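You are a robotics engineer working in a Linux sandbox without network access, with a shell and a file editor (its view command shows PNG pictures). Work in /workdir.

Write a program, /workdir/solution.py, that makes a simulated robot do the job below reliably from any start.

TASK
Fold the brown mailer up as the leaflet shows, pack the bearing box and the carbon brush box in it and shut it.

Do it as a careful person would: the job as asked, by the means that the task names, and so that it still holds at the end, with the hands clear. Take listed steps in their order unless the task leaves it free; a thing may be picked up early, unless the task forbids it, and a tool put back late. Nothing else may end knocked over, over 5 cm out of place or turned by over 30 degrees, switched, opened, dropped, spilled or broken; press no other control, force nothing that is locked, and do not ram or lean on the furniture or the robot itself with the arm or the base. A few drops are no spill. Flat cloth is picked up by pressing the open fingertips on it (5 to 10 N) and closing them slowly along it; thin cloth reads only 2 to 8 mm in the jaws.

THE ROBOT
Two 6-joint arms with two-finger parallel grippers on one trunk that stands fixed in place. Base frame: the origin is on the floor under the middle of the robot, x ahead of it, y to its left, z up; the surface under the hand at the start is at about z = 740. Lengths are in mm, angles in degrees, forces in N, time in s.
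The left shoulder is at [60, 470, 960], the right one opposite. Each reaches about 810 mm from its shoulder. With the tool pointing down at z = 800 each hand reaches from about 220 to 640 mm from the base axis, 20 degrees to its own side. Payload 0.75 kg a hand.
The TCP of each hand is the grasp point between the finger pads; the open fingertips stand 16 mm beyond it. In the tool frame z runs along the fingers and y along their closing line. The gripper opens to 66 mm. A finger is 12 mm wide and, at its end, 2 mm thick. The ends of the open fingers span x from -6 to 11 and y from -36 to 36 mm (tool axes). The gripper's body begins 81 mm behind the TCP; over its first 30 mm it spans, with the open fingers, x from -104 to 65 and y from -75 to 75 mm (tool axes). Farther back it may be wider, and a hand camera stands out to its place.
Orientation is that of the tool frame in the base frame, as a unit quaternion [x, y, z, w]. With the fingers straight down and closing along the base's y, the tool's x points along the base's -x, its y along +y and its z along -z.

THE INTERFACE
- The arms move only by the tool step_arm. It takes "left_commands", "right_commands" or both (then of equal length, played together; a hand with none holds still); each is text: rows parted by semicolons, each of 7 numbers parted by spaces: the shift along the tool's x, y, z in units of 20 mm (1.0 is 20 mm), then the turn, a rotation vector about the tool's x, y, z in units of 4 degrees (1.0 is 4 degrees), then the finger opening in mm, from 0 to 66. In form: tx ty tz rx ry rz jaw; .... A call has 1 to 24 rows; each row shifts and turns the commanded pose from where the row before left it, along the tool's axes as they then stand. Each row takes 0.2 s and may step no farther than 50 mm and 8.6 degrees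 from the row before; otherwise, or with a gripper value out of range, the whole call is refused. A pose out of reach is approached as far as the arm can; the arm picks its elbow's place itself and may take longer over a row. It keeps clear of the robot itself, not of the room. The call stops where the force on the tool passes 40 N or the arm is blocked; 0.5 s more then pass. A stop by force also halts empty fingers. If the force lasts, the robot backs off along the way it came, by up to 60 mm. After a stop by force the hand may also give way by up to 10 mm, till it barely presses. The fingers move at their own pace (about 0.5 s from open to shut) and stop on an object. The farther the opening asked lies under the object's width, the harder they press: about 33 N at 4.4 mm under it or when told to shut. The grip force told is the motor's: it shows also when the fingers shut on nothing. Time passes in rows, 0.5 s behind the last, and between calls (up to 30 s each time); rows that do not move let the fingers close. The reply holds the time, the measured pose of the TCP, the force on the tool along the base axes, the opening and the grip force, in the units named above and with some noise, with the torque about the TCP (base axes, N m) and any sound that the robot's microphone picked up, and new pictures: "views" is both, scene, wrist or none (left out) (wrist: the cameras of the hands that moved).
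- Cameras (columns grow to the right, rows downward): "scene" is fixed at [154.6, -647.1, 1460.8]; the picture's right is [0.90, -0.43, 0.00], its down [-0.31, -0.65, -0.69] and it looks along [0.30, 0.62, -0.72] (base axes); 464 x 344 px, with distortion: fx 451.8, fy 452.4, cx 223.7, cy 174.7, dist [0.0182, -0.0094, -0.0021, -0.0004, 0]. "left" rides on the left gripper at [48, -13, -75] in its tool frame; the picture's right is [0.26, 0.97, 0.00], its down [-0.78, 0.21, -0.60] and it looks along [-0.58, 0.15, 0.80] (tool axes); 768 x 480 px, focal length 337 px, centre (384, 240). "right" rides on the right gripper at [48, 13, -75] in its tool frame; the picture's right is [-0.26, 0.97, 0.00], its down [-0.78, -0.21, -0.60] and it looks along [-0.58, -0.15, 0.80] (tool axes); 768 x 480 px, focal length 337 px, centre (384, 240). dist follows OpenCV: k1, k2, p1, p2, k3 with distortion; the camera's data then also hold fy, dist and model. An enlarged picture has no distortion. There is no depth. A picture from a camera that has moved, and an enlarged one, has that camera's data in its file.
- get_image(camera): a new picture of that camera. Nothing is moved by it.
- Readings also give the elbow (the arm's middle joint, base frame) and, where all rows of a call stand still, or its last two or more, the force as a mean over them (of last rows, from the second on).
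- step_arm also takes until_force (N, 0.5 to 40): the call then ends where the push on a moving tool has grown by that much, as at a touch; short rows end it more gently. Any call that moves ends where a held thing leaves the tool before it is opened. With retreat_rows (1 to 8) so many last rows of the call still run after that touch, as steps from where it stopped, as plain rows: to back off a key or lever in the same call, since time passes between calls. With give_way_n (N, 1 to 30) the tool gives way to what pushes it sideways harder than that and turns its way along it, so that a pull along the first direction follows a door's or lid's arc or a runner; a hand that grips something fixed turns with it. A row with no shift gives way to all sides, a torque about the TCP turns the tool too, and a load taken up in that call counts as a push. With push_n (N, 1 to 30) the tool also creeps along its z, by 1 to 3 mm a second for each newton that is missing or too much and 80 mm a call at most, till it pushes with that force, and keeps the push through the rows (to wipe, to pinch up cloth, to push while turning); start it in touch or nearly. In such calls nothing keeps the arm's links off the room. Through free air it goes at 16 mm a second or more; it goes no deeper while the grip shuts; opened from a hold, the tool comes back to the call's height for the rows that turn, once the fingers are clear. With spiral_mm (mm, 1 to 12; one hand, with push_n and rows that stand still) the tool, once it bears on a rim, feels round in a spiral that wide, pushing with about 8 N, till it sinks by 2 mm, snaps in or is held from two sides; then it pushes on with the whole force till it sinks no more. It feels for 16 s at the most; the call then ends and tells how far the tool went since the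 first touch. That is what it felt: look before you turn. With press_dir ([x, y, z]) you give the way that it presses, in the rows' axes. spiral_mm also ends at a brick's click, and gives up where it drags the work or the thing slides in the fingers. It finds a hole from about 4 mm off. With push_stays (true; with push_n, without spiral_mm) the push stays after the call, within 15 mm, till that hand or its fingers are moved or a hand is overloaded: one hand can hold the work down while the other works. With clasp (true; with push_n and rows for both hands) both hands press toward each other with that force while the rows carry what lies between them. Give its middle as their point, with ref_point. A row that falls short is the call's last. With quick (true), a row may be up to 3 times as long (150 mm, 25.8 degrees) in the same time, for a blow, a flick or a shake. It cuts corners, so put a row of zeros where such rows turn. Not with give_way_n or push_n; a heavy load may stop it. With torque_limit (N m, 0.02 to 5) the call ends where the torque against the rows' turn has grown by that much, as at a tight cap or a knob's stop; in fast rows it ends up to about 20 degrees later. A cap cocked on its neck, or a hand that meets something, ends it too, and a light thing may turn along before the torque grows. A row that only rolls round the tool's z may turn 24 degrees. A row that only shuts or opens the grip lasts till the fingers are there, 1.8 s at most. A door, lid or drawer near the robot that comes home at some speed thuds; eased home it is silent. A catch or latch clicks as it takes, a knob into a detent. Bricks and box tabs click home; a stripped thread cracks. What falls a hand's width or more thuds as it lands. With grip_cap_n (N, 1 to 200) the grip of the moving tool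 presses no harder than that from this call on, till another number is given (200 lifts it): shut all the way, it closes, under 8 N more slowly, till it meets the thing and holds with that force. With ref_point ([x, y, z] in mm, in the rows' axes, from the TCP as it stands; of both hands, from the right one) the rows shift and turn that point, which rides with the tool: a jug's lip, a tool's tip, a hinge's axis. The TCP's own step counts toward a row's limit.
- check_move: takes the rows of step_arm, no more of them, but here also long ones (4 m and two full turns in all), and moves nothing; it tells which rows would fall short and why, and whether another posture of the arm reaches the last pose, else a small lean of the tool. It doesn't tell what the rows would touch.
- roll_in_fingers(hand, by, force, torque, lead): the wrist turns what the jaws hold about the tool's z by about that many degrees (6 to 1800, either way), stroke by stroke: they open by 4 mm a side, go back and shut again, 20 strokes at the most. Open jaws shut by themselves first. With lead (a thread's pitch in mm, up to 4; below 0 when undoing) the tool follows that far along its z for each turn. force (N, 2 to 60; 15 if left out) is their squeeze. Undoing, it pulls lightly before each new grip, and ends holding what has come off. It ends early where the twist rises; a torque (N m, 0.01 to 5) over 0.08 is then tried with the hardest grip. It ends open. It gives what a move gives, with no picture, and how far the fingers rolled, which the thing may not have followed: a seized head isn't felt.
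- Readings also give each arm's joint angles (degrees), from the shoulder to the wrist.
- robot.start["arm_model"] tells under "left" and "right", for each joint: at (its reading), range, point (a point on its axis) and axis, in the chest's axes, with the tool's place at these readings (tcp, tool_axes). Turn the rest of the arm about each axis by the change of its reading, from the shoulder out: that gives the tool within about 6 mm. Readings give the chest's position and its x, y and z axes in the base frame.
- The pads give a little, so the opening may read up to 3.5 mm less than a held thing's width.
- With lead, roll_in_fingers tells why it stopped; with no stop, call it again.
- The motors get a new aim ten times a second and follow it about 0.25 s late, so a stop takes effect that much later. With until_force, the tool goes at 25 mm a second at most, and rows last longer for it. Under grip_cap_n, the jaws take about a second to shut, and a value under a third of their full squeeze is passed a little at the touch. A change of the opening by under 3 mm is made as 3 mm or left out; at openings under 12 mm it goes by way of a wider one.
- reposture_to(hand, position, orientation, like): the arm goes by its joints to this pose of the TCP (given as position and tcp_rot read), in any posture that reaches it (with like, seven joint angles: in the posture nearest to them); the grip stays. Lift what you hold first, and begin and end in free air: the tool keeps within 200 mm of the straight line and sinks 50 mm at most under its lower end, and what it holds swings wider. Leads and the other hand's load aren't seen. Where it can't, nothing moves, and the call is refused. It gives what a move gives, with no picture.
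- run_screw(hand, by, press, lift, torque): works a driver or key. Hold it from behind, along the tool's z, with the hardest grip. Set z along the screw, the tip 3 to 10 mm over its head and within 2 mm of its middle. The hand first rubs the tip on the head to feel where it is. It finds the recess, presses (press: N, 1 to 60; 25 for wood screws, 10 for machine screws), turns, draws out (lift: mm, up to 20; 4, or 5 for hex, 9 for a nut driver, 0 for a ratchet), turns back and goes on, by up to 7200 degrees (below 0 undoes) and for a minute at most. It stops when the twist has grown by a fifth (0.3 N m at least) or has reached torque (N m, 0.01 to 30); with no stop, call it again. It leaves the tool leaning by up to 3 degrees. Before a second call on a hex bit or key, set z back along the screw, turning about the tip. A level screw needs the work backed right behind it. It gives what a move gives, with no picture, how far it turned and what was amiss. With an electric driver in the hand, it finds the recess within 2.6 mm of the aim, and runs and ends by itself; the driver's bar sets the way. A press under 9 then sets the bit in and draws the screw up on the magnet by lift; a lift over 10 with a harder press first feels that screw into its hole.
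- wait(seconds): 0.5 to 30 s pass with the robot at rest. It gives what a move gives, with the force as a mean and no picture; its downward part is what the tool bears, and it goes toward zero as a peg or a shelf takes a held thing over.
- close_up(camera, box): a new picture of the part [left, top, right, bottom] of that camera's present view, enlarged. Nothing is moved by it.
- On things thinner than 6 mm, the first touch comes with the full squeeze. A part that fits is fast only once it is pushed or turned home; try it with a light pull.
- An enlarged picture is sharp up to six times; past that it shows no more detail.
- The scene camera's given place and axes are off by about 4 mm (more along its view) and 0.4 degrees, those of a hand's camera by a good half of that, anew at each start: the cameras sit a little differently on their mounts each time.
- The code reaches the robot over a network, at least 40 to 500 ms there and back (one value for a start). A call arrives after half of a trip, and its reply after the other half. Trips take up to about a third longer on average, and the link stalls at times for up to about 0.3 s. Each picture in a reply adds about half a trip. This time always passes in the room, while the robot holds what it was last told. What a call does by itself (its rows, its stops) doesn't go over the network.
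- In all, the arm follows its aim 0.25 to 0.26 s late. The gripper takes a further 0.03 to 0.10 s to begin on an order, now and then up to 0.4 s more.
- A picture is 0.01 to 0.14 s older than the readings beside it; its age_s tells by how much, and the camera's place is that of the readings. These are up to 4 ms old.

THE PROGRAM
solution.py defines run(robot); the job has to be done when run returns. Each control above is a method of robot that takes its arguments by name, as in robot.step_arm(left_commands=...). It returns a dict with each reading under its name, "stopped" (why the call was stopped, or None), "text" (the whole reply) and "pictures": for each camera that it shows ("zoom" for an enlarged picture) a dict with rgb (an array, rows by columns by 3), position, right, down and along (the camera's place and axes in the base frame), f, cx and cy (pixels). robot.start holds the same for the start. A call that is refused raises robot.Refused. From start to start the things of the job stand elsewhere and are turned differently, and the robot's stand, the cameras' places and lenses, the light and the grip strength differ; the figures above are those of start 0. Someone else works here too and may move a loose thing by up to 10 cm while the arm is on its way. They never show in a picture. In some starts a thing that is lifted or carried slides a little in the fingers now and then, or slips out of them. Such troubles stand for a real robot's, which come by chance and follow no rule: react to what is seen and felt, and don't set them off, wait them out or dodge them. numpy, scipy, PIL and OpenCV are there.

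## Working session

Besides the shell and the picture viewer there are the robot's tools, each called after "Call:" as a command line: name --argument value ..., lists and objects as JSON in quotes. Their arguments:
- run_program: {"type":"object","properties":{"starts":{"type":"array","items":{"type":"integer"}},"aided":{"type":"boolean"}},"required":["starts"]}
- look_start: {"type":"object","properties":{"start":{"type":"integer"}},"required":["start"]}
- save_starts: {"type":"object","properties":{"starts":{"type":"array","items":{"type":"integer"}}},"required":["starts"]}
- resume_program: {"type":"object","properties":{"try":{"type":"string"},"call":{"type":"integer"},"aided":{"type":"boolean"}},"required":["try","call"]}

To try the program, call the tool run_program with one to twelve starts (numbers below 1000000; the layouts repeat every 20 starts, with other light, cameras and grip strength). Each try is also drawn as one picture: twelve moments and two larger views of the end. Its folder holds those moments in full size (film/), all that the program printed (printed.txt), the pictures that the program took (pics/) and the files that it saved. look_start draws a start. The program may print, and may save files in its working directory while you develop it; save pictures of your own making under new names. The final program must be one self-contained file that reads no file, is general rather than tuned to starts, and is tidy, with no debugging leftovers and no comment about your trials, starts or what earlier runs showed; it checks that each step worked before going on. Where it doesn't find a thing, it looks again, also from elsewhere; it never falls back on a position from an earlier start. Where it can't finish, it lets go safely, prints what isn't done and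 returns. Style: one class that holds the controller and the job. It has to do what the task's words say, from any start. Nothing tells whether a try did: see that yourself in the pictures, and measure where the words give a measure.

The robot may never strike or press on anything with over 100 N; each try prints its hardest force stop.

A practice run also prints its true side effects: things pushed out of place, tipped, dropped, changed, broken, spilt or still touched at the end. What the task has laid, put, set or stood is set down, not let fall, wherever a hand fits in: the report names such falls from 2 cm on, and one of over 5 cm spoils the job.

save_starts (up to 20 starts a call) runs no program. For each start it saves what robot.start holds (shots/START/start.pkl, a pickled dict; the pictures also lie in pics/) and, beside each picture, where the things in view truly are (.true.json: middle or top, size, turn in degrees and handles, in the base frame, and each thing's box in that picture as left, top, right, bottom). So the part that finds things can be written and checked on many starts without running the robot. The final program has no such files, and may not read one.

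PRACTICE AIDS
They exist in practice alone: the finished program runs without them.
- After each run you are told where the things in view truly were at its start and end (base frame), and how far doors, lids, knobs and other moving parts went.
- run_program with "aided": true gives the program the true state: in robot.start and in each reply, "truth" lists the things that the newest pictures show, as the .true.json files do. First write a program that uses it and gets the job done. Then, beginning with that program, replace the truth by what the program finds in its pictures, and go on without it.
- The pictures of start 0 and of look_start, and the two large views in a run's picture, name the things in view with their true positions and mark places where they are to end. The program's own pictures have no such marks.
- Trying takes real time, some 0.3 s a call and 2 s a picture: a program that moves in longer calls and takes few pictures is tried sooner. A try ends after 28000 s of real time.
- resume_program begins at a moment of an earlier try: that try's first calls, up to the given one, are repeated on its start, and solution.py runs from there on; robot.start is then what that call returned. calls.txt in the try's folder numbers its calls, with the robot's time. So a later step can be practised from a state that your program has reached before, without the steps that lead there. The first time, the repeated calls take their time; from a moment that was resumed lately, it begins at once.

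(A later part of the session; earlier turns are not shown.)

```bash
cd /workdir; cat dev/core.py
```

```text
import re

import cv2
import numpy as np
from scipy import ndimage

HANDS = ("left", "right")
SIDE = {"left": -1, "right": 1}
JOINTS = [0, 1, 3, 4, 5, 6]
TABLE = 740.0
EX, EY, EZ = np.eye(3)
DOWN = np.diag([-1.0, 1.0, -1.0])


def vec(*values):
    return np.array(values, float)


def unit(v):
    v = np.asarray(v, float)
    return v / np.linalg.norm(v)


def turn(degrees):
    """Rotation matrix of a rotation vector given in degrees."""
    return cv2.Rodrigues(np.radians(np.asarray(degrees, float)))[0]


def turn_of(R):
    """Rotation vector, in degrees, of a rotation matrix."""
    w = vec(R[2, 1] - R[1, 2], R[0, 2] - R[2, 0], R[1, 0] - R[0, 1]) / 2
    if np.trace(R) > 2.9:
        s = np.linalg.norm(w)
        return np.degrees(w * (np.arcsin(s) / s if s > 1e-9 else 1))
    return np.degrees(cv2.Rodrigues(np.ascontiguousarray(R))[0].ravel())


def frame(R=np.eye(3), p=(0, 0, 0)):
    T = np.eye(4)
    T[:3, :3], T[:3, 3] = R, p
    return T


def nudge(x):
    """Frame of a shift x[:3] in mm and a turn x[3:6] in degrees."""
    return frame(turn(x[3:6]), x[:3])


def offset_of(T):
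    return np.r_[T[:3, 3], turn_of(T[:3, :3])]


def inverse(T):
    return frame(T[:3, :3].T, -T[:3, :3].T @ T[:3, 3])


def apply(T, points):
    return np.asarray(points, float) @ T[:3, :3].T + T[:3, 3]


def about(axis, point, degrees):
    R = turn(np.asarray(axis, float) * degrees)
    return frame(R, point - R @ point)


def square(M):
    u, _, v = np.linalg.svd(np.asarray(M, float))
    return u @ v


def from_quaternion(q):
    q = unit(q) * (1 if q[3] >= 0 else -1)
    s = np.linalg.norm(q[:3])
    return turn(q[:3] / max(s, 1e-12) * np.degrees(2 * np.arctan2(s, q[3])))


def to_quaternion(R):
    w = np.radians(turn_of(R))
    a = np.linalg.norm(w)
    return [*(w / max(a, 1e-12) * np.sin(a / 2)), np.cos(a / 2)]


def heading(azimuth, tilt):
    """Direction that leans by tilt from straight down toward azimuth."""
    a, t = np.radians([azimuth, tilt])
    return vec(np.sin(t) * np.cos(a), np.sin(t) * np.sin(a), -np.cos(t))


def aim(z, x=None, y=None):
    """Tool axes with the fingers along z, and x or y as near as can be to the one given."""
    z = unit(z)
    y = unit(np.cross(z, x)) if x is not None else np.cross(z, unit(np.cross(y, z)))
    return np.stack([np.cross(y, z), y, z], 1)


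def blend(A, B, f):
    return frame(A[:3, :3] @ turn(f * turn_of(A[:3, :3].T @ B[:3, :3])), A[:3, 3] + f * (B[:3, 3] - A[:3, 3]))


def jacobian(f, x, h=0.01):
    r = f(x)
    return r, np.stack([(f(x + h * e) - r) / h for e in np.eye(len(x))], 1)


def camera_frame(picture):
    return frame(square(np.array([picture["right"], picture["down"], picture["along"]]).T), picture["position"])


def project(picture, C, points):
    d = (np.asarray(points, float) - C[:3, 3]) @ C[:3, :3]
    z = np.maximum(d[..., 2], 1.0)
    x, y = d[..., 0] / z, d[..., 1] / z
    if picture.get("dist") is not None and len(picture["dist"]) == 5:
        k1, k2, p1, p2, k3 = picture["dist"]
        r = np.minimum(x * x + y * y, 2.0)
        s = 1 + r * (k1 + r * (k2 + r * k3))
        x, y = x * s + 2 * p1 * x * y + p2 * (r + 2 * x * x), y * s + p1 * (r + 2 * y * y) + 2 * p2 * x * y
    return np.stack([picture["cx"] + picture["f"] * x, picture["cy"] + picture.get("fy", picture["f"]) * y], -1)


def sample(image, uv):
    return ndimage.map_coordinates(image, [uv[..., 1], uv[..., 0]], order=1, mode="nearest")


# Spread of an arm's errors: joint zeros, foot, camera mount, upper arm and forearm length.
ARM_SPREAD = np.r_[1.5, 1.0, 1.0, 3, 3, 3, 4, 4, 4, 0.5, 0.5, 0.5, 3, 3, 3, 0.25, 0.25, 0.25, 1.5, 1.5]
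# How far each joint sags (degrees) and how far its friction holds it back: unloaded, and for each N m of weight.
SAG = np.array([[0, 0.135, 0, 0, 0, -0.1], [0, 0.136, 0.074, 0.54, 0.26, 3.7]])
FRICTION = np.array([[0.19, 0.546, 0.46, 0.2, 0.23, 0.23], [0, 0.066, 0, 0, 0.08, 0]])
# Stiffness of the joints, N m a degree.
STIFFNESS = np.radians([130.0, 265.0, 250.0, 60.0, 115.0, 30.0])
TIP = vec(5, 0, 16)
NO_FORCE = np.zeros(3)


class Failed(Exception):
    pass


class Slipped(Failed):
    pass


class Core:
    def __init__(self, robot):
        self.robot = robot
        self.reply = dict(robot.start)
        self.model = {}
        for hand in HANDS:
            m = robot.start["arm_model"][hand]
            chest = vec(0, 0, round(robot.start["chest position"][2]))
            self.model[hand] = dict(
                zero=np.array(m["at"])[JOINTS], range=np.array(m["range"])[JOINTS],
                points=np.array(m["point"])[JOINTS] + chest, axes=np.array([unit(m["axis"][j]) for j in JOINTS]),
                tool=frame(square(np.array(m["tool_axes"]).T), m["tcp"] + chest))
        self.mount = {h: inverse(self.reading(h)) @ camera_frame(robot.start["pictures"][h]) for h in HANDS}
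        for h in HANDS:
            s = SIDE[h]
            self.mount[h] = frame(aim([-0.5777, -0.1548 * s, 0.8014], x=[-0.2588 * s, 0.9659, 0]), [47.6, 12.8 * s, -74.5])
        self.errors = {h: np.zeros(20) for h in HANDS}
        self.bias = {h: np.zeros(6) for h in HANDS}
        self.command = {h: self.reading(h) for h in HANDS}
        self.goal = {h: self.joints(h) for h in HANDS}
        self.way = {h: np.zeros(6) for h in HANDS}
        self.sprung = dict(self.goal)
        self.force = {h: NO_FORCE for h in HANDS}
        self.jaw = {h: 66.0 for h in HANDS}

    # ---------------------------------------------------------------- arms

    def reading(self, hand):
        return frame(from_quaternion(self.reply[hand + "_tcp_rot"]), self.reply[hand + "_position"])

    def chain(self, hand, q, errors=None):
        """Tool frame and Jacobian (mm and degrees a degree): as the motors reckon, or with the arm's errors."""
        m = self.model[hand]
        T = np.eye(4)
        if errors is not None:
            q = q + errors[:6]
            middle = frame(p=(350, 0, 800))
            T = middle @ nudge(errors[6:12]) @ inverse(middle)
        axes, points = np.zeros((6, 3)), np.zeros((6, 3))
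        for j in range(6):
            if errors is not None and j in (2, 4):
                link = unit(m["points"][j] - m["points"][j // 2])
                T = T @ frame(p=link * errors[17 + j // 2])
            axes[j], points[j] = T[:3, :3] @ m["axes"][j], apply(T, m["points"][j])
            T = T @ about(m["axes"][j], m["points"][j], q[j] - m["zero"][j])
        T = T @ m["tool"]
        return T, np.vstack([np.radians(np.cross(axes, T[:3, 3] - points)).T, axes.T])

    def loads(self, hand, q, force):
        """Torques on the joints (N m): of the arm's weight, and those that push the fingertips with that force."""
        m = self.model[hand]
        T, axes, points = np.eye(4), np.zeros((6, 3)), np.zeros((6, 3))
        for j in range(6):
            axes[j], points[j] = T[:3, :3] @ m["axes"][j], apply(T, m["points"][j])
            T = T @ about(m["axes"][j], m["points"][j], q[j] - m["zero"][j])
        T = T @ m["tool"]

        def torque(at, load):
            return (axes * np.cross(at - points, load)).sum(1) / 1000

        masses = (1.0, 1, points[1:3].mean(0)), (0.94, 2, points[2:5:2].mean(0)), (1.125, 5, apply(T, [-10, 0, -110]))
        weight = sum((np.arange(6) <= last) * torque(at, -9.81 * kg * EZ) for kg, last, at in masses)
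        return weight, torque(apply(T, TIP), force)

    def order(self, hand, q, force):
        """The command that brings the joints to q against their weight, their friction and a push."""
        weight, push = self.loads(hand, q, force)
        sprung = q + push / STIFFNESS
        self.way[hand] = np.clip(self.way[hand] + (sprung - self.sprung[hand]) / 0.06, -1, 1)
        self.goal[hand], self.sprung[hand], self.force[hand] = q, sprung, force
        friction = self.way[hand] * (FRICTION[0] + FRICTION[1] * np.abs(weight - push))
        return self.chain(hand, sprung + friction - SAG[0] - SAG[1] * weight - self.bias[hand])[0]

    def solve(self, hand, T, q, errors=None):
        """Joint readings near q that bring the tool to T, or None."""
        q, weight = q.copy(), vec(1, 1, 1, 3, 3, 3)
        for _ in range(50):
            now, J = self.chain(hand, q, errors)
            miss = weight * np.r_[T[:3, 3] - now[:3, 3], turn_of(T[:3, :3] @ now[:3, :3].T)]
            if np.abs(miss).max() < 0.02:
                low, high = self.model[hand]["range"].T
                return q if np.all((q > low + 3) & (q < high - 3)) else None
            J = J * weight[:, None]
            step = np.linalg.solve(J.T @ J + 1e-3 * np.eye(6), J.T @ miss)
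            q += step * min(1, 15 / np.abs(step).max())
        return None

    def joints(self, hand):
        """The joint readings, sharpened by the finer reading of the tool's place."""
        q = np.array(self.reply[hand + "_joint angles"])[JOINTS]
        T, J = self.chain(hand, q)
        J = J[:3]
        return q + J.T @ np.linalg.solve(J @ J.T + 6 * np.eye(3), np.array(self.reply[hand + "_position"]) - T[:3, 3])

    def tool(self, hand):
        """Where the tool truly is."""
        return self.chain(hand, self.joints(hand), self.errors[hand])[0]

    def aimed(self, hand):
        """Where the tool was last meant to go."""
        return self.chain(hand, self.goal[hand], self.errors[hand])[0]

    def eye(self, hand, q=None, errors=None):
        errors = self.errors[hand] if errors is None else errors
        q = self.joints(hand) if q is None else q
        return self.chain(hand, q, errors)[0] @ nudge(errors[12:18]) @ self.mount[hand]

    def call(self, name, **arguments):
        reply = getattr(self.robot, name)(**arguments)
        self.reply.update(reply)
        return reply

    def swing(self, hand, q):
        """Goes by the joints to q; this also tells exactly what the arm is commanded to."""
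        T = self.order(hand, q.copy(), NO_FORCE)
        self.call("reposture_to", hand=hand, position=[float(v) for v in T[:3, 3]],
                  orientation=[float(v) for v in to_quaternion(T[:3, :3])], like=[float(v) for v in np.insert(q, 2, 0)])
        self.command[hand] = T

    def track(self, hand, waypoints, step):
        """Rows of joint readings, jaw and force along straight lines through the (frame, jaw, force) waypoints."""
        q, here, before, rows = self.goal[hand], self.aimed(hand), self.force[hand], []
        for T, jaw, force in waypoints:
            gap = offset_of(inverse(here) @ T)
            n = int(np.ceil(max(np.linalg.norm(gap[:3]) / step, np.linalg.norm(gap[3:]) / min(5.0, step * 0.6),
                                np.linalg.norm(force - before) / 6, 1e-3)))
            for k in range(1, n + 1):
                after = self.solve(hand, blend(here, T, k / n), q, self.errors[hand])
                if after is None or np.abs(after - q).max() > 60:
                    raise Failed(f"the {hand} hand can't reach {np.round(T[:3, 3])}")
                parts = int(np.ceil(np.abs(after - q).max() / 12 + 1e-6))
                push = before + (force - before) * k / n
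                rows += [(q + (after - q) * (i + 1) / parts, jaw, push) for i in range(parts)]
                q = after
            here, before = T, force
        return rows

    def play(self, tracks, views="none", carrying=False, **options):
        """Runs joint tracks, each joint commanded ahead by what its friction holds back."""
        length = max(len(rows) for rows in tracks.values())
        texts, source = {hand: [] for hand in tracks}, []
        for k in range(length):
            steps = {}
            for hand, rows in tracks.items():
                q, self.jaw[hand], force = rows[min(k, len(rows) - 1)]
                steps[hand] = self.order(hand, q, force)
            gaps = [offset_of(inverse(self.command[h]) @ T) for h, T in steps.items()]
            parts = int(np.ceil(max(max(np.linalg.norm(g[:3]) / 48, np.linalg.norm(g[3:]) / 8.2, 0.1) for g in gaps)))
            source += [k] * parts
            for hand, T in steps.items():
                for i in range(parts):
                    after = blend(self.command[hand], T, 1 / (parts - i))
                    gap = offset_of(inverse(self.command[hand]) @ after)
                    texts[hand].append(" ".join(f"{v:.5f}" for v in [*gap[:3] / 20, *gap[3:] / 4, self.jaw[hand]]))
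                    self.command[hand] = after
        length = len(texts[hand])
        for k in range(0, length, 24):
            rows = {h + "_commands": ";".join(t[k:k + 24]) for h, t in texts.items()}
            reply = self.call("step_arm", views=views if k + 24 >= length else "none", **rows, **options)
            if reply["stopped"] or "out of reach" in reply["text"]:
                tracks = {hand: [(self.goal[hand], self.jaw[hand], self.force[hand])] for hand in HANDS} | tracks
                for hand in HANDS:
                    self.command[hand], self.force[hand] = self.reading(hand), NO_FORCE
                    self.goal[hand] = self.sprung[hand] = self.joints(hand)
                kind = Slipped if "left the tool" in str(reply["stopped"]) else Failed
                if kind is Slipped:
                    done = source[k + int(re.search(r"row (\d+)", reply["stopped"])[1]) - 1]
                    rest = {hand: rows[min(done, len(rows) - 1):] for hand, rows in tracks.items()}
                    if not carrying:
                        return self.play(rest, views, **options)
                raise kind("the move was stopped: " + str(reply["stopped"] or "out of reach"))
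        return reply

    def move(self, step=25, views="none", hold=0, cap=None, carrying=False, **paths):
        """Moves the named hands through their waypoints."""
        tracks = {hand: self.track(hand, path, step) for hand, path in paths.items()}
        options = {} if cap is None else dict(grip_cap_n=cap)
        return self.play({hand: rows + rows[-1:] * hold for hand, rows in tracks.items()}, views, carrying, **options)

    def settle(self, hand, within=0.8, tries=3):
        """In free air: learns the joints' bias and corrects until the tool is where it was meant to be."""
        want = self.goal[hand].copy()
        for _ in range(tries):
            q = self.joints(hand)
            tips = [apply(self.chain(hand, v)[0], TIP) for v in (q, want)]
            if np.linalg.norm(tips[0] - tips[1]) < within:
                return
            self.bias[hand] = np.clip(self.bias[hand] + 0.3 * np.clip(q - want, -0.3, 0.3), -0.25, 0.25)
            self.sprung[hand] = q
            self.play({hand: [(want, self.jaw[hand], NO_FORCE)]})
```

```bash
cd /workdir; cat dev/job.py
```

```text
from calib import *
from model import *

OTHER = dict(left="right", right="left")
# The edge of the robot's stand (x and z), and the outermost corners of the gripper's body in the tool's frame.
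STAND = 178.0, 833.0
WRIST = vec(0, 0, -184)
GRIPPER = np.array([(x, s * y, z) for s in (-1, 1) for x, y, z in (
    (30, 75, -72), (-30, 75, -72), (30, 75, -103), (-30, 75, -103), (65, 28, -68), (65, 28, -98), (-118, 21, -93), (-118, 21, -140))])
# The gripper as blocks in the tool's frame (x, y and z from and to): fingers, rail, two cameras and wrist.
BLOCKS = np.array([(-8, 16, -40, 40, -10, 16), (-27, 29, -60, 60, -72, -10), (-30, 30, -75, 75, -103, -72), (38, 65, -28, 28, -98, -68),
                   (-118, -30, -21, 21, -140, -90), (-35, 35, -38, 38, -215, -103)], float)
SHELL = np.array([(x, y, z) for b in BLOCKS for x in np.linspace(*b[:2], 3) for y in np.linspace(*b[2:4], 4) for z in np.linspace(*b[4:], 3)])


def cos_sin(degrees):
    return np.cos(np.radians(degrees)), np.sin(np.radians(degrees))


def wrap(degrees):
    return (degrees + 180) % 360 - 180


def angle_from(a, b, axis):
    return np.degrees(np.arctan2(np.cross(a, b) @ axis, a @ b))


def lean(azimuth, tilt):
    """Way of the fingers when the wrist lies toward azimuth from their tips, tilt from straight above."""
    return heading(azimuth + 180, tilt)


class Job(Calib):
    def at(self, hand, tip, z, x, jaw=0.0, finger=None, force=NO_FORCE, order=None):
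        """Waypoint with a fingertip at tip: all in the mailer's frame as for the right hand, mirrored for the left.

        finger is the side on which the meant finger lies, order what the jaws are told if that is not jaw."""
        mirror = vec(SIDE[hand], 1, 1)
        R = aim(mirror * z, x=mirror * x)
        point = TIP + (0 if finger is None else EY * np.sign(R[:, 1] @ (mirror * finger)) * jaw / 2)
        self.__dict__.setdefault('_tip', {})[hand] = point
        return self.box @ frame(R, mirror * tip - R @ point), jaw if order is None else order, self.box[:3, :3] @ (mirror * force)

    def posture(self, hand, waypoints):
        """Joint readings at the first waypoint from which the arm can pass through them all, with the least twisted wrist."""
        T, s = waypoints[0][0], SIDE[hand]
        _, shoulder, elbow, _, wrist, _ = self.model[hand]["points"]
        upper, fore, line = np.linalg.norm(elbow - shoulder), np.linalg.norm(wrist - elbow), apply(T, WRIST) - shoulder
        length = min(np.linalg.norm(line), upper + fore - 1)
        level = unit(np.cross(EZ, line))
        forearm = turn(level * np.degrees(np.arccos((length ** 2 + fore ** 2 - upper ** 2) / (2 * length * fore)))) @ unit(line)
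        hinge = unit(np.cross(forearm, T[:3, 2]))
        roll, pitch, spin = s * angle_from(level, hinge, forearm), angle_from(forearm, T[:3, 2], hinge), s * angle_from(hinge, T[:3, 1], T[:3, 2])
        for flip in (0, 180) if abs(roll) < 100 else (180, 0):
            q = vec(45, 30, 100, wrap(roll + flip), -pitch if flip else pitch, wrap(spin + flip))
            q = first = self.solve(hand, T, q, self.errors[hand])
            for waypoint in waypoints[1:]:
                q = q if q is None else self.solve(hand, waypoint[0], q, self.errors[hand])
            if q is not None:
                return first
        raise Failed(f"the {hand} hand can't reach its work")

    def arm_points(self, hand, q):
        """Points on the gripper and along the forearm."""
        T = self.chain(hand, q, self.errors[hand])[0]
        wrist, elbow = apply(T, WRIST), self.elbow(hand, q)
        return np.r_[apply(T, SHELL), [wrist + (elbow - wrist) * f for f in np.linspace(0, 1, 12)]]

    def elbow(self, hand, q):
        m = self.model[hand]
        T = about(m["axes"][0], m["points"][0], q[0] - m["zero"][0]) @ about(m["axes"][1], m["points"][1], q[1] - m["zero"][1])
        return apply(T, m["points"][2])

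    def room(self, hand, q, things):
        """How far the arm at q keeps from each set of points, and from what lies on the bench."""
        T = self.chain(hand, q, self.errors[hand])[0]
        wrist, line = apply(T, WRIST), self.elbow(hand, q) - apply(T, WRIST)
        gaps = [apply(T, SHELL)[:, 2].min() - TABLE - 30]
        for points in things:
            local = apply(inverse(T), points)[:, None]
            body = np.linalg.norm(local - np.clip(local, BLOCKS[:, ::2], BLOCKS[:, 1::2]), axis=2).min()
            along = np.clip((points - wrist) @ line / (line @ line), 0, 1)
            gaps.append(min(body, np.linalg.norm(points - wrist - along[:, None] * line, axis=1).min() - 40))
        return np.array(gaps)

    def go(self, hand, goal):
        """Swings to the joint readings, if need be by way of places higher up and farther out."""
        things = apply(self.box, surface(self.angles)), self.arm_points(OTHER[hand], self.goal[OTHER[hand]])
        start = self.goal[hand]
        need = np.minimum(28, np.minimum(self.room(hand, start, things), self.room(hand, goal, things)) - 3)

        def aside(q):
            T = self.chain(hand, q, self.errors[hand])[0]
            found = [self.solve(hand, frame(p=(x, -SIDE[hand] * y, z)) @ T, q, self.errors[hand])
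                     for x, y, z in ((0, 0, 70), (-20, 100, 50), (-50, 50, 160), (-30, 210, 110))]
            return [[]] + [[q] for q in found if q is not None]

        def slack(route):
            legs = [np.linspace(a, b, int(np.abs(b - a).max() / 5) + 2) for a, b in zip([start] + route, route)]
            return min((self.room(hand, q, things) - need).min() for q in np.concatenate(legs))

        best, route = slack([goal]), [goal]
        if best < 0:
            for other in sorted((a + b + [goal] for a in aside(start) for b in aside(goal)), key=len)[1:]:
                best, route = max((best, route), (slack(other), other), key=lambda pair: pair[0])
                if best >= 0:
                    break
            print('go', hand, len(route), round(best), need.round())
        for q in route:
            self.swing(hand, q)

    def park(self, hand):
        self.go(hand, self.solve(hand, PARK[hand], vec(15, -15, 120, 0, 75, 15), self.errors[hand]))

    def travel(self, hand, waypoints):
        self.go(hand, self.posture(hand, waypoints))

    def bear(self, hand, waypoint, weight, along=NO_FORCE, step=2.5, **options):
        """Goes to the waypoint pressing down, and corrects the push by what the last move felt."""
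        T, jaw, _ = waypoint
        push = -self.force[hand][2]
        push = np.clip(push + 0.6 * (weight - self.reply[hand + "_force"][2]), weight - 7, weight + 11) if push else 0.8 * weight
        self.move(step=step, **{hand: [(T, jaw, along - push * EZ)]}, **options)

    def strain(self, hand, waypoints):
        """By how many mm the waypoints overstretch the arm or bring the gripper too near the robot's stand."""
        worst = -np.inf
        for T, _, _ in waypoints:
            wrist, body = apply(T, WRIST), apply(T, GRIPPER)
            reach = np.linalg.norm((wrist - self.model[hand]["points"][0])[:2])
            worst = max(worst, reach - 540, 16 - np.maximum(body[:, 0] - STAND[0], body[:, 2] - STAND[1]).min())
        return worst

    def best_way(self, ways, course):
        """Of the ways (hand first) to run a course, the one that the arm can run with the least strain."""
        for way in sorted(ways, key=lambda way: self.strain(way[0], course(*way))):
            try:
                self.posture(way[0], course(*way))
                return way
            except Failed:
                pass
        raise Failed("no hand can reach the work")

    def crease(self, sites, out, length, span, peak=54, cap=8, N=25, H=2):
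        """Starts a flat panel: one fingertip presses inside its crease, the other pinches its edge, and the hand rolls."""
        def pose(hand, edge, facing, angle, shift=0.0, up=0.0, push=0.0):
            c, s = cos_sin(angle)
            along, rise = span - length + length * c, length * s - BOARD
            R = turn(np.cross(out, EZ) * np.degrees(np.arctan2(rise, along)))
            return self.at(hand, edge + (shift - span) * out + (BOARD + up - min(0, length * s)) * EZ, R @ -EZ,
                           facing * np.cross(out, EZ), np.hypot(along, rise), -out, -push * EZ)

        def grip():
            return self.reply[hand + "_grip_width"] if self.reply[hand + "_finger_force"] > 1.5 else 0

        way = self.best_way([(*site, facing) for site in sites for facing in (1, -1)],
                            lambda *way: [pose(*way, 0, 5, 110), pose(*way, 0), pose(*way, peak)])
        hand = way[0]
        inward = -self.box[:3, :3] @ (out * (SIDE[hand], 1, 1))
        self.travel(hand, [pose(*way, 0, 5, 110), pose(*way, 0), pose(*way, peak)])
        self.move(cap=cap, **{hand: [pose(*way, -2, 5, 40), pose(*way, -2, 5, 6)]})
        self.settle(hand)
        self.move(step=2, **{hand: [pose(*way, -2, 5, 0, 4), pose(*way, -2, -5, 0, 4), pose(*way, -2, -3, 0, 4)]})
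        self.bear(hand, pose(*way, 1, -3), N)
        angle, log, width = 0, [way[0], way[2]], pose(*way, 0)[1]
        try:
            while angle < peak and width > pose(*way, angle)[1] - 7:
                before, angle = pose(*way, angle)[1], angle + (2 if angle < 2 else 4)
                T, after, _ = pose(*way, angle, -3)
                self.bear(hand, (T, width + after - before - 4.5, None), N, inward * H, hold=2 * (angle < 4), carrying=True)
                width = grip()
                log.append(f"{angle}:{self.reply[hand + '_grip_width']:.0f}/{self.reply[hand + '_finger_force']:.0f}/{self.reply[hand + '_force'][2]:.0f}")
        except Slipped:
            log.append('slip')
        print(*log)
        T, jaw = self.aimed(hand), min(66, self.reply[hand + "_grip_width"] + 4)
        self.move(cap=200, hold=1, **{hand: [(T, jaw, -14 * EZ)]})
        self.move(step=5, **{hand: [(frame(p=8 * EZ) @ T, jaw, NO_FORCE)]})
        self.move(step=15, **{hand: [pose(*way, angle, 0, 40), pose(*way, angle / 2, 0, 110)]})
        return hand

    def point(self, hand, tip, azimuth, tilt, force=NO_FORCE, facing=1, roll=0):
        """Waypoint with the shut fingertips at tip and the wrist toward azimuth; facing 1 has the camera underneath."""
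        z = lean(azimuth, tilt)
        return self.at(hand, tip, z, turn(-z * roll) @ heading(azimuth, 90) * facing, force=force)

    def hold(self, hand, x, y, azimuth, tilt, weight=25, facing=1, roll=0, z=None):
        """Holds the mailer down with the shut fingertips."""
        tip = vec(x, y, BOARD + 5 * cos_sin(tilt)[1] if z is None else z)
        above = [self.point(hand, tip - lean(azimuth, tilt) * d + EZ * up, azimuth, tilt, facing=facing, roll=roll)
                 for d, up in ((70, 50), (0, 12), (0, 0))]
        self.travel(hand, above)
        self.move(cap=200, **{hand: above[:2]})
        self.move(step=4, **{hand: above[2:]})
        for _ in range(3):
            self.bear(hand, above[2], weight)
            if abs(self.reply[hand + "_force"][2] - weight) < 3:
                break
        self.__dict__.setdefault('holding', {})[hand] = above[::-1]

    def let_go(self, hand):
        back = self.holding.pop(hand)
        self.move(step=5, **{hand: back[:2]})
        self.move(**{hand: back[2:]})

    def sweep(self, hand, pose, keys, step=10, parts=4):
        """Moves the hand through the poses of rows of numbers that pass evenly through the keys."""
        for a, b in zip(keys, keys[1:]):
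            self.move(step=step, **{hand: [pose(*key) for key in between([a, b], parts)]})
            if self.watch: self.watch(hand, b)
    watch = None

    def press(self, hand, waypoint, most=26):
        """Pushes down harder until the fingertips are as low as the waypoint."""
        T, jaw, force = waypoint
        for _ in range(5):
            high = apply(self.tool(hand), TIP)[2] - apply(T, TIP)[2]
            if high < 1 or force[2] <= -most:
                break
            force = vec(*force[:2], max(-most, force[2] - min(1.3 * high, 7)))
            self.move(**{hand: [(T, jaw, force)]})
            if self.watch: self.watch(hand, round(force[2]))

    def drag(self, target):
        """Pinches the strip of floor between two slots and slides the blank toward the target, as far as one hand can."""
        def pose(hand, side, wrist, x=0, z=1.5, jaw=25, push=2, part=0):
            T, jaw, force = self.at(hand, vec(86.5 * side - 4.7 * wrist + x, 0, z + 2.4), lean(90 - 90 * wrist, 27), wrist * EX,
                                    jaw, force=-push * EZ)
            return blend(self.box, target, part) @ inverse(self.box) @ T, jaw, force

        def course(way):
            path = []
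            for part in np.linspace(0, 1, 11):
                if self.strain(way[0], [pose(*way, part=part)]) > 0:
                    break
                path.append(pose(*way, part=part))
            while path:
                try:
                    self.posture(way[0], path)
                    break
                except Failed:
                    path.pop()
            return path

        ways = [(hand, side, wrist) for wrist in (1, -1) for side in (1, -1) for hand in HANDS]
        way, path = max(((way, course(way)) for way in ways), key=lambda found: len(found[1]))
        hand = way[0]
        print('drag', way, len(path))
        self.travel(hand, [pose(*way, 0, 90, 58)] + path)
        self.move(**{hand: [pose(*way, 0, z, 58, 0) for z in (30, 8)]})
        self.settle(hand)
        self.move(step=3, **{hand: [pose(*way, 0, 3, 58, 0)] + [pose(*way, x, 1.5, 58, 6) for x in (0, -5, 5, 0)]})
        self.move(cap=16, hold=4, **{hand: [pose(*way, push=6)]})
        try:
            if self.reply[hand + "_grip_width"] > 30:
                self.move(step=8, carrying=True, **{hand: path})
            else: print('no bridge')
        except Slipped:
            print('lost')
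        T = self.aimed(hand)
        self.move(cap=200, hold=2, **{hand: [(T, 50, -3 * EZ)]})
        self.move(step=3, **{hand: [(frame(p=10 * EZ) @ T, 50, NO_FORCE)]})
        self.move(**{hand: [(frame(p=80 * EZ) @ T, 50, NO_FORCE)]})
        return hand

    def front_wall(self, peak=150):
        def pose(angle, r, x, tilt, jaw, push=0):
            c, s = cos_sin(angle)
            R = turn(EY * np.interp(angle, (45, 120), (0, 18))) @ turn(EX * tilt)
            return self.at("right", vec(x, -56.5 - r * c - 1.5 * s, 1.5 + r * s - 1.5 * c), R @ -EZ, EX, jaw, -EY,
                           force=push * vec(0, s, c))

        keys = [(2, 62, 60, 23, 66, 0), (2, 47, 60, 25, 66, 0), (22, 45, 60, 28, 66, 3), (45, 44, 60, 28, 60, 4), (90, 42, 60, 20, 40, 5),
                (120, 44, 60, 15, 30, 6), (138, 46, 60, 10, 20, 6), (peak, 46, 60, 8, 20, 12)]
        self.hold("left", 55, 15, 20, 42)
        above = [pose(60, 110, 60, 15, 66), pose(20, 68, 60, 20, 66), pose(*keys[0])]
        self.travel("right", above + [pose(*key) for key in keys])
        self.move(step=12, right=above)
        self.sweep("right", pose, keys, step=6)
        self.press("right", pose(*keys[-1]))
        self.call("wait", seconds=6)
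        self.sweep("right", pose, [keys[-1], (140, 46, 60, 10, 20, 5), (110, 44, 60, 18, 30, 2), (78, 46, 60, 22, 30, 0), (80, 110, 60, 15, 30, 0)])
        self.let_go("left")

    def back_wall(self, peak=151):
        def pose(angle, r, x, azimuth, tilt, forward=0, down=0):
            c, s = cos_sin(angle)
            return self.point("left", vec(x, 56.5 + r * c + 3.5 * s, 1.5 + r * s - 3.5 * c), azimuth, tilt, vec(0, -forward, -down))

        keys = [(6, 115, 165, 10, 50), (6, 115, 119, 10, 50), (20, 115, 116, 18, 62), (35, 112, 100, 28, 76), (55, 105, 70, 30, 80),
                (75, 80, 45, 30, 76), (88, 60, 40, 30, 70)]
        self.hold("right", 30, -5, -12, 30, facing=-1)
        above = [pose(40, 150, 190, 10, 50), pose(*keys[0])]
        self.travel("left", above + [pose(*key) for key in keys])
        self.move(step=15, left=above)
        self.sweep("left", pose, keys)
        self.sweep("left", pose, [keys[-1], (60, 70, 50, 30, 74), (36, 85, 66, 28, 76), (36, 122, 72, 28, 76)])
        self.let_go("right")
        keys = [(36, 122, 72, 28, 76, 0, 0), (55, 110, 66, 30, 80, 0, 1), (75, 88, 56, 30, 76, 2, 2), (100, 70, 46, 30, 62, 3, 3),
                (122, 60, 34, 22, 48, 3, 4), (137, 52, 26, 10, 38, 3, 6), (peak, 47, 24, 0, 30, 1, 12)]
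        self.hold("right", 115, -12, -8, 49, 32)
        self.sweep("left", pose, keys)
        self.press("left", pose(*keys[-1]), 18)
        self.call("wait", seconds=6)
        self.sweep("left", pose, [keys[-1], (140, 50, 35, 10, 35, 0, 4), (110, 55, 45, 25, 52, 0, 0), (70, 60, 60, 30, 66, 0, 0)])
        self.move(left=[pose(65, 65, 200, 25, 55)])
        self.let_go("right")

    def ear(self, hand, s, keys, root=90):
        """Pushes an ear round with one finger and pinches it against its wall, which the other finger backs."""
        def pose(angle, reach, height, azimuth, tilt, clear=1):
            c, n = cos_sin(angle)
            tip = vec(root, s * 56.5, height) + reach * vec(c, -s * n, 0) + 2 * vec(n, s * c, 0)
            return self.at(hand, tip, lean(azimuth, tilt), heading(azimuth, 90), np.clip(58 + clear - s * tip[1], 0, 66), -s * EY)

        T = pose(*keys[0])[0]
        above = [(frame(p=up * EZ) @ T @ frame(p=-back * EZ), 0, NO_FORCE) for back, up in ((60, 40), (0, 0))]
        self.travel(hand, above + [pose(*key) for key in keys])
        self.move(step=15, **{hand: above})
        self.sweep(hand, pose, keys)
        self.call("wait", seconds=4)
        T, jaw, _ = pose(*keys[-1])
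        back = T[:3, 1] * np.sign(T[:3, 1] @ self.box[:3, 1] * s)
        opened = [(frame(p=back * (jaw - width) / 2) @ T, width, NO_FORCE) for width in np.linspace(jaw, 64, 7)[1:]]
        self.move(**{hand: opened})
        if self.watch: self.watch(hand, 0)
        T = frame(p=back * 3) @ opened[-1][0]
        self.move(step=12, **{hand: [(T @ frame(p=-d * EZ), 66, NO_FORCE) for d in (0, 85)]})

    def ears(self, hand):
        self.hold(OTHER[hand], 30, -25, -13, 20, roll=194)
        self.ear(hand, 1, [(-52, 46, 27, -18, 52, 4), (30, 44, 28, -14, 48, 6), (90, 38, 36, -10, 51, 16), (105, 35, 38, -8, 55, 16), (120, 32, 39, -5, 60, 3), (152, 31, 39, -3, 65, -2)])
        self.ear(hand, -1, [(-50, 46, 28, 0, 20, 4), (30, 44, 28, 0, 22, 6), (90, 38, 30, 0, 22, 14), (105, 36, 31, 0, 21, 14), (120, 34, 32, 0, 20, 3), (152, 33, 32, 0, 20, -2)])
        self.let_go(OTHER[hand])

    def shift(self, target):
        """Takes the box by its front wall and slides it to the target."""
        def pose(hand, part, z, jaw):
            T, jaw, force = self.at(hand, vec(35, -56.5, z), lean(0, 8), EX, jaw)
            return blend(self.box, target, part) @ inverse(self.box) @ T, jaw, force

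        def course(hand):
            return [pose(hand, part, 35, 0) for part in np.linspace(0, 1, 6)]

        hand, = self.best_way([(hand,) for hand in HANDS], course)
        self.travel(hand, [pose(hand, 0, 110, 50)] + course(hand))
        self.move(step=15, **{hand: [pose(hand, 0, z, 50) for z in (110, 35)]})
        self.settle(hand)
        self.move(cap=16, hold=5, **{hand: course(hand)[:1]})
        self.move(step=8, **{hand: course(hand)})
        self.settle(hand)
        self.move(cap=200, hold=1, **{hand: [pose(hand, 1, 35, 40)]})
        self.move(step=15, **{hand: [pose(hand, 1, 110, 40)]})
        return hand

    def side_wall(self, hand):
        def pose(finger, outer, top, inner, r, gap, depth, tilt, roll, jaw, push=0):
            F = fold_blank({"right outer": outer, "right top": top, "right inner": inner})["right inner"]
            z = lean(0, tilt)
            return self.at(hand, apply(F, [155.1 + r, -11, -gap]) + depth * z, z, turn(-EZ * roll) @ EY, jaw, finger * EX, push * F[:3, 2])

        lift = [(1, 0, 0, 24, 60, 0, 17, 15, 15, 66), (1, 0, 0, 24, 52, 0, 14, 15, 15, 66), (1, 12, 8, 34, 52, 0, 14, 12, 12, 60),
                (1, 35, 14, 42, 38, 0, 0, 12, 8, 40), (1, 65, 14, 44, 38, 0, 0, 12, 4, 26), (1, 92, 14, 44, 38, 0, 0, 12, 4, 26)]
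        over = [(-1, 35, 2, 25, 18, 12, 0, 12, 8, 66, 0), (-1, 60, 8, 34, 16, 2, 0, 12, 4, 66, 1), (-1, 90, 15, 42, 14, 1, 0, 12, 0, 66, 6),
                (-1, 90, 45, 42, 14, 1, 0, 12, 0, 66, 8), (-1, 90, 75, 42, 14, 1, 0, 12, 0, 66, 8), (-1, 90, 90, 42, 16, 1, 0, 12, 0, 66, 7),
                (-1, 90, 90, 50, 36, 0, 0, 10, 0, 44, 4), (-1, 90, 80, 75, 38, 0, 0, 6, 0, 28, 4), (-1, 90, 75, 95, 38, 0, 0, 2, 0, 17, 2),
                (-1, 90, 90, 90, 36, 0, 0, 0, 0, 10, 0)]
        self.hold(OTHER[hand], 28, -25, -13, 20, roll=194)
        above = [pose(1, 0, 0, 24, 64, 0, -60, 15, 15, 66), pose(*lift[0])]
        self.travel(hand, above + [pose(*key) for key in lift + over])
        self.move(step=15, **{hand: above})
        self.sweep(hand, pose, lift)
        self.move(step=15, **{hand: [pose(*lift[-2])] + [pose(1, 38, 2, 25, 38, 4, depth, 12, 8, 40) for depth in (0, -40)]
                              + [pose(-1, 35, 2, 25, 38, 14, -45, 12, 8, 66), pose(-1, 35, 2, 25, 38, 14, 0, 12, 8, 66), pose(*over[0])]})
        self.sweep(hand, pose, over, step=6)
        T = self.aimed(hand)
        for jaw, down in (7, 2), (6, 10), (3, 16):
            self.move(hold=3, **{hand: [(T, jaw, -down * EZ)]}); self.watch(hand, jaw)
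        self.move(hold=2, **{hand: [(self.tool(hand), 30, NO_FORCE)]})
        self.move(**{hand: [(frame(p=80 * EZ) @ T, 30, NO_FORCE)]})
        self.let_go(OTHER[hand])

    def click(self, hand):
        """Presses on top of a rolled side wall till its tabs are home."""
        def pose(z, push=0):
            return self.at(hand, vec(87.5, -11, z), lean(0, 0), EY, 0, force=-push * EZ)

        self.travel(hand, [pose(130), pose(58)])
        self.move(**{hand: [pose(66)]})
        self.settle(hand)
        self.move(step=3, hold=2, **{hand: [pose(58, 3), pose(58, 20)]})
        self.move(step=5, **{hand: [pose(66)]})
        self.move(**{hand: [pose(130)]})

    def pack(self, hand, place, width, turns, spot):
        """Takes a small box that stands at place and sets it down at a spot of the mailer's floor."""
        R = aim(lean(-90, 12), x=EY)
        grasp = frame(R, vec(0, 0, 6) - R @ TIP)

        def pose(base, up, jaw, ahead=0):
            return base @ frame(p=(0, ahead, up)) @ grasp, jaw, NO_FORCE

        target = self.box @ frame(p=(*spot, BOARD))

        def course(hand, quarter):
            start = place @ frame(turn(EZ * quarter))
            return [pose(start, 110, 66), pose(start, 0, 66)]

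        way = self.best_way([(hand, quarter) for quarter in turns], course)
        print('pack', way)
        start = place @ frame(turn(EZ * way[1]))
        self.travel(hand, course(*way))
        self.move(**{hand: [pose(start, 30, 66)]})
        self.settle(hand)
        self.move(step=8, **{hand: [pose(start, 0, 66)]})
        self.move(cap=20, hold=5, **{hand: [pose(start, 0, 0)]})
        self.move(step=15, **{hand: [pose(start, 110, 0)]})
        if self.watch: self.watch(hand, 1)
        self.travel(hand, [pose(target, 110, 0, -40), pose(target, 0, 0)])
        self.move(**{hand: [pose(target, 65, 0)]})
        self.settle(hand)
        if self.watch: self.watch(hand, 2)
        self.move(step=8, hold=1, **{hand: [pose(target, -1, 0)]})
        self.move(cap=200, hold=2, **{hand: [pose(target, 0, width + 7)]})
        self.move(step=12, **{hand: [pose(target, 65, width + 7), pose(target, 110, width + 7, -40)]})

    def tuck(self, hand, peak=115):
        """Takes the tuck flap loosely between the fingers, from the side, and turns it about its crease."""
        def pose(angle, lead, x, jaw):
            F = fold_blank({"back": 89, "tuck": angle})["tuck"]
            return self.at(hand, apply(F, [x, 221.1 + 29, 1.5]), lean(0, 90), turn(EX * lead) @ F[:3, :3] @ -EY, jaw)

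        keys = [(0, 0, 140, 40), (0, 0, 58, 40), (0, 0, 58, 7), (10, 20, 58, 7), (40, 24, 58, 7), (80, 24, 58, 7), (peak, 24, 58, 7)]
        self.travel(hand, [pose(*key) for key in keys])
        self.sweep(hand, pose, keys)
        self.call("wait", seconds=3)
        self.sweep(hand, pose, [keys[-1], (62, 5, 58, 7), (58, 0, 58, 28), (58, 0, 140, 28)])

    def wing(self, hand):
        self.ear(hand, 1, [(-25, 36, 103, 0, 70, 4), (30, 36, 103, 0, 70, 4), (90, 35, 104, 0, 70, 8), (105, 33, 105, 0, 70, 8),
                           (120, 31, 106, 0, 70, 3), (150, 30, 106, 0, 70, -2)], 82)

    def shut(self, hand):
        """One finger leads the lid down while the other bends the tuck flap in behind the front wall."""
        def pose(lid, behind, tilt, jaw, gap=0, back=0, down=0):
            F = fold_blank({"back": 89, "lid": lid})["lid"]
            z = turn(EX * tilt) @ lean(0, np.interp(lid, (0, 54), (28, 15)))
            return self.at(hand, apply(F, [5, 221.1 - behind, -gap]), z, EX, jaw, EY, vec(0, back, -down))

        keys = [(0, 12, 10, 34, 46, 0, 0), (25, 26, 4, 34, 31, -2, 0), (50, 34, 0, 34, 22, -1, 1), (55, 11, 2, 34, 1, 0, 2),
                (56, 17, 16, 34, 0, 2, 2), (56, 22, 27, 29, 0, 5, 2), (65, 22, 34, 29, 0, 5, 2), (73, 22, 39, 29, 0, 5, 3),
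                (76, 22, 22, 52, 0, 0, 4), (84, 24, 5, 56, 0, 0, 5), (92, 25, 0, 56, 0, 0, 7)]
        T, jaw, _ = pose(*keys[0])
        above = [(frame(p=70 * EZ) @ T, jaw, NO_FORCE), (T, jaw, NO_FORCE)]
        self.travel(hand, above + [pose(*key) for key in keys])
        self.move(step=15, **{hand: above})
        self.sweep(hand, pose, keys, step=6)
        self.call("wait", seconds=6)
        self.sweep(hand, pose, [keys[-1], (92, 25, 0, 56, 15, 0, 0), (92, 25, 0, 56, 90, 0, 0)])


def between(keys, parts):
    """Rows of numbers that pass evenly through the keys."""
    keys = np.array(keys, float)
    return [a + (b - a) * (i + 1) / parts for a, b in zip(keys, keys[1:]) for i in range(parts)]
```

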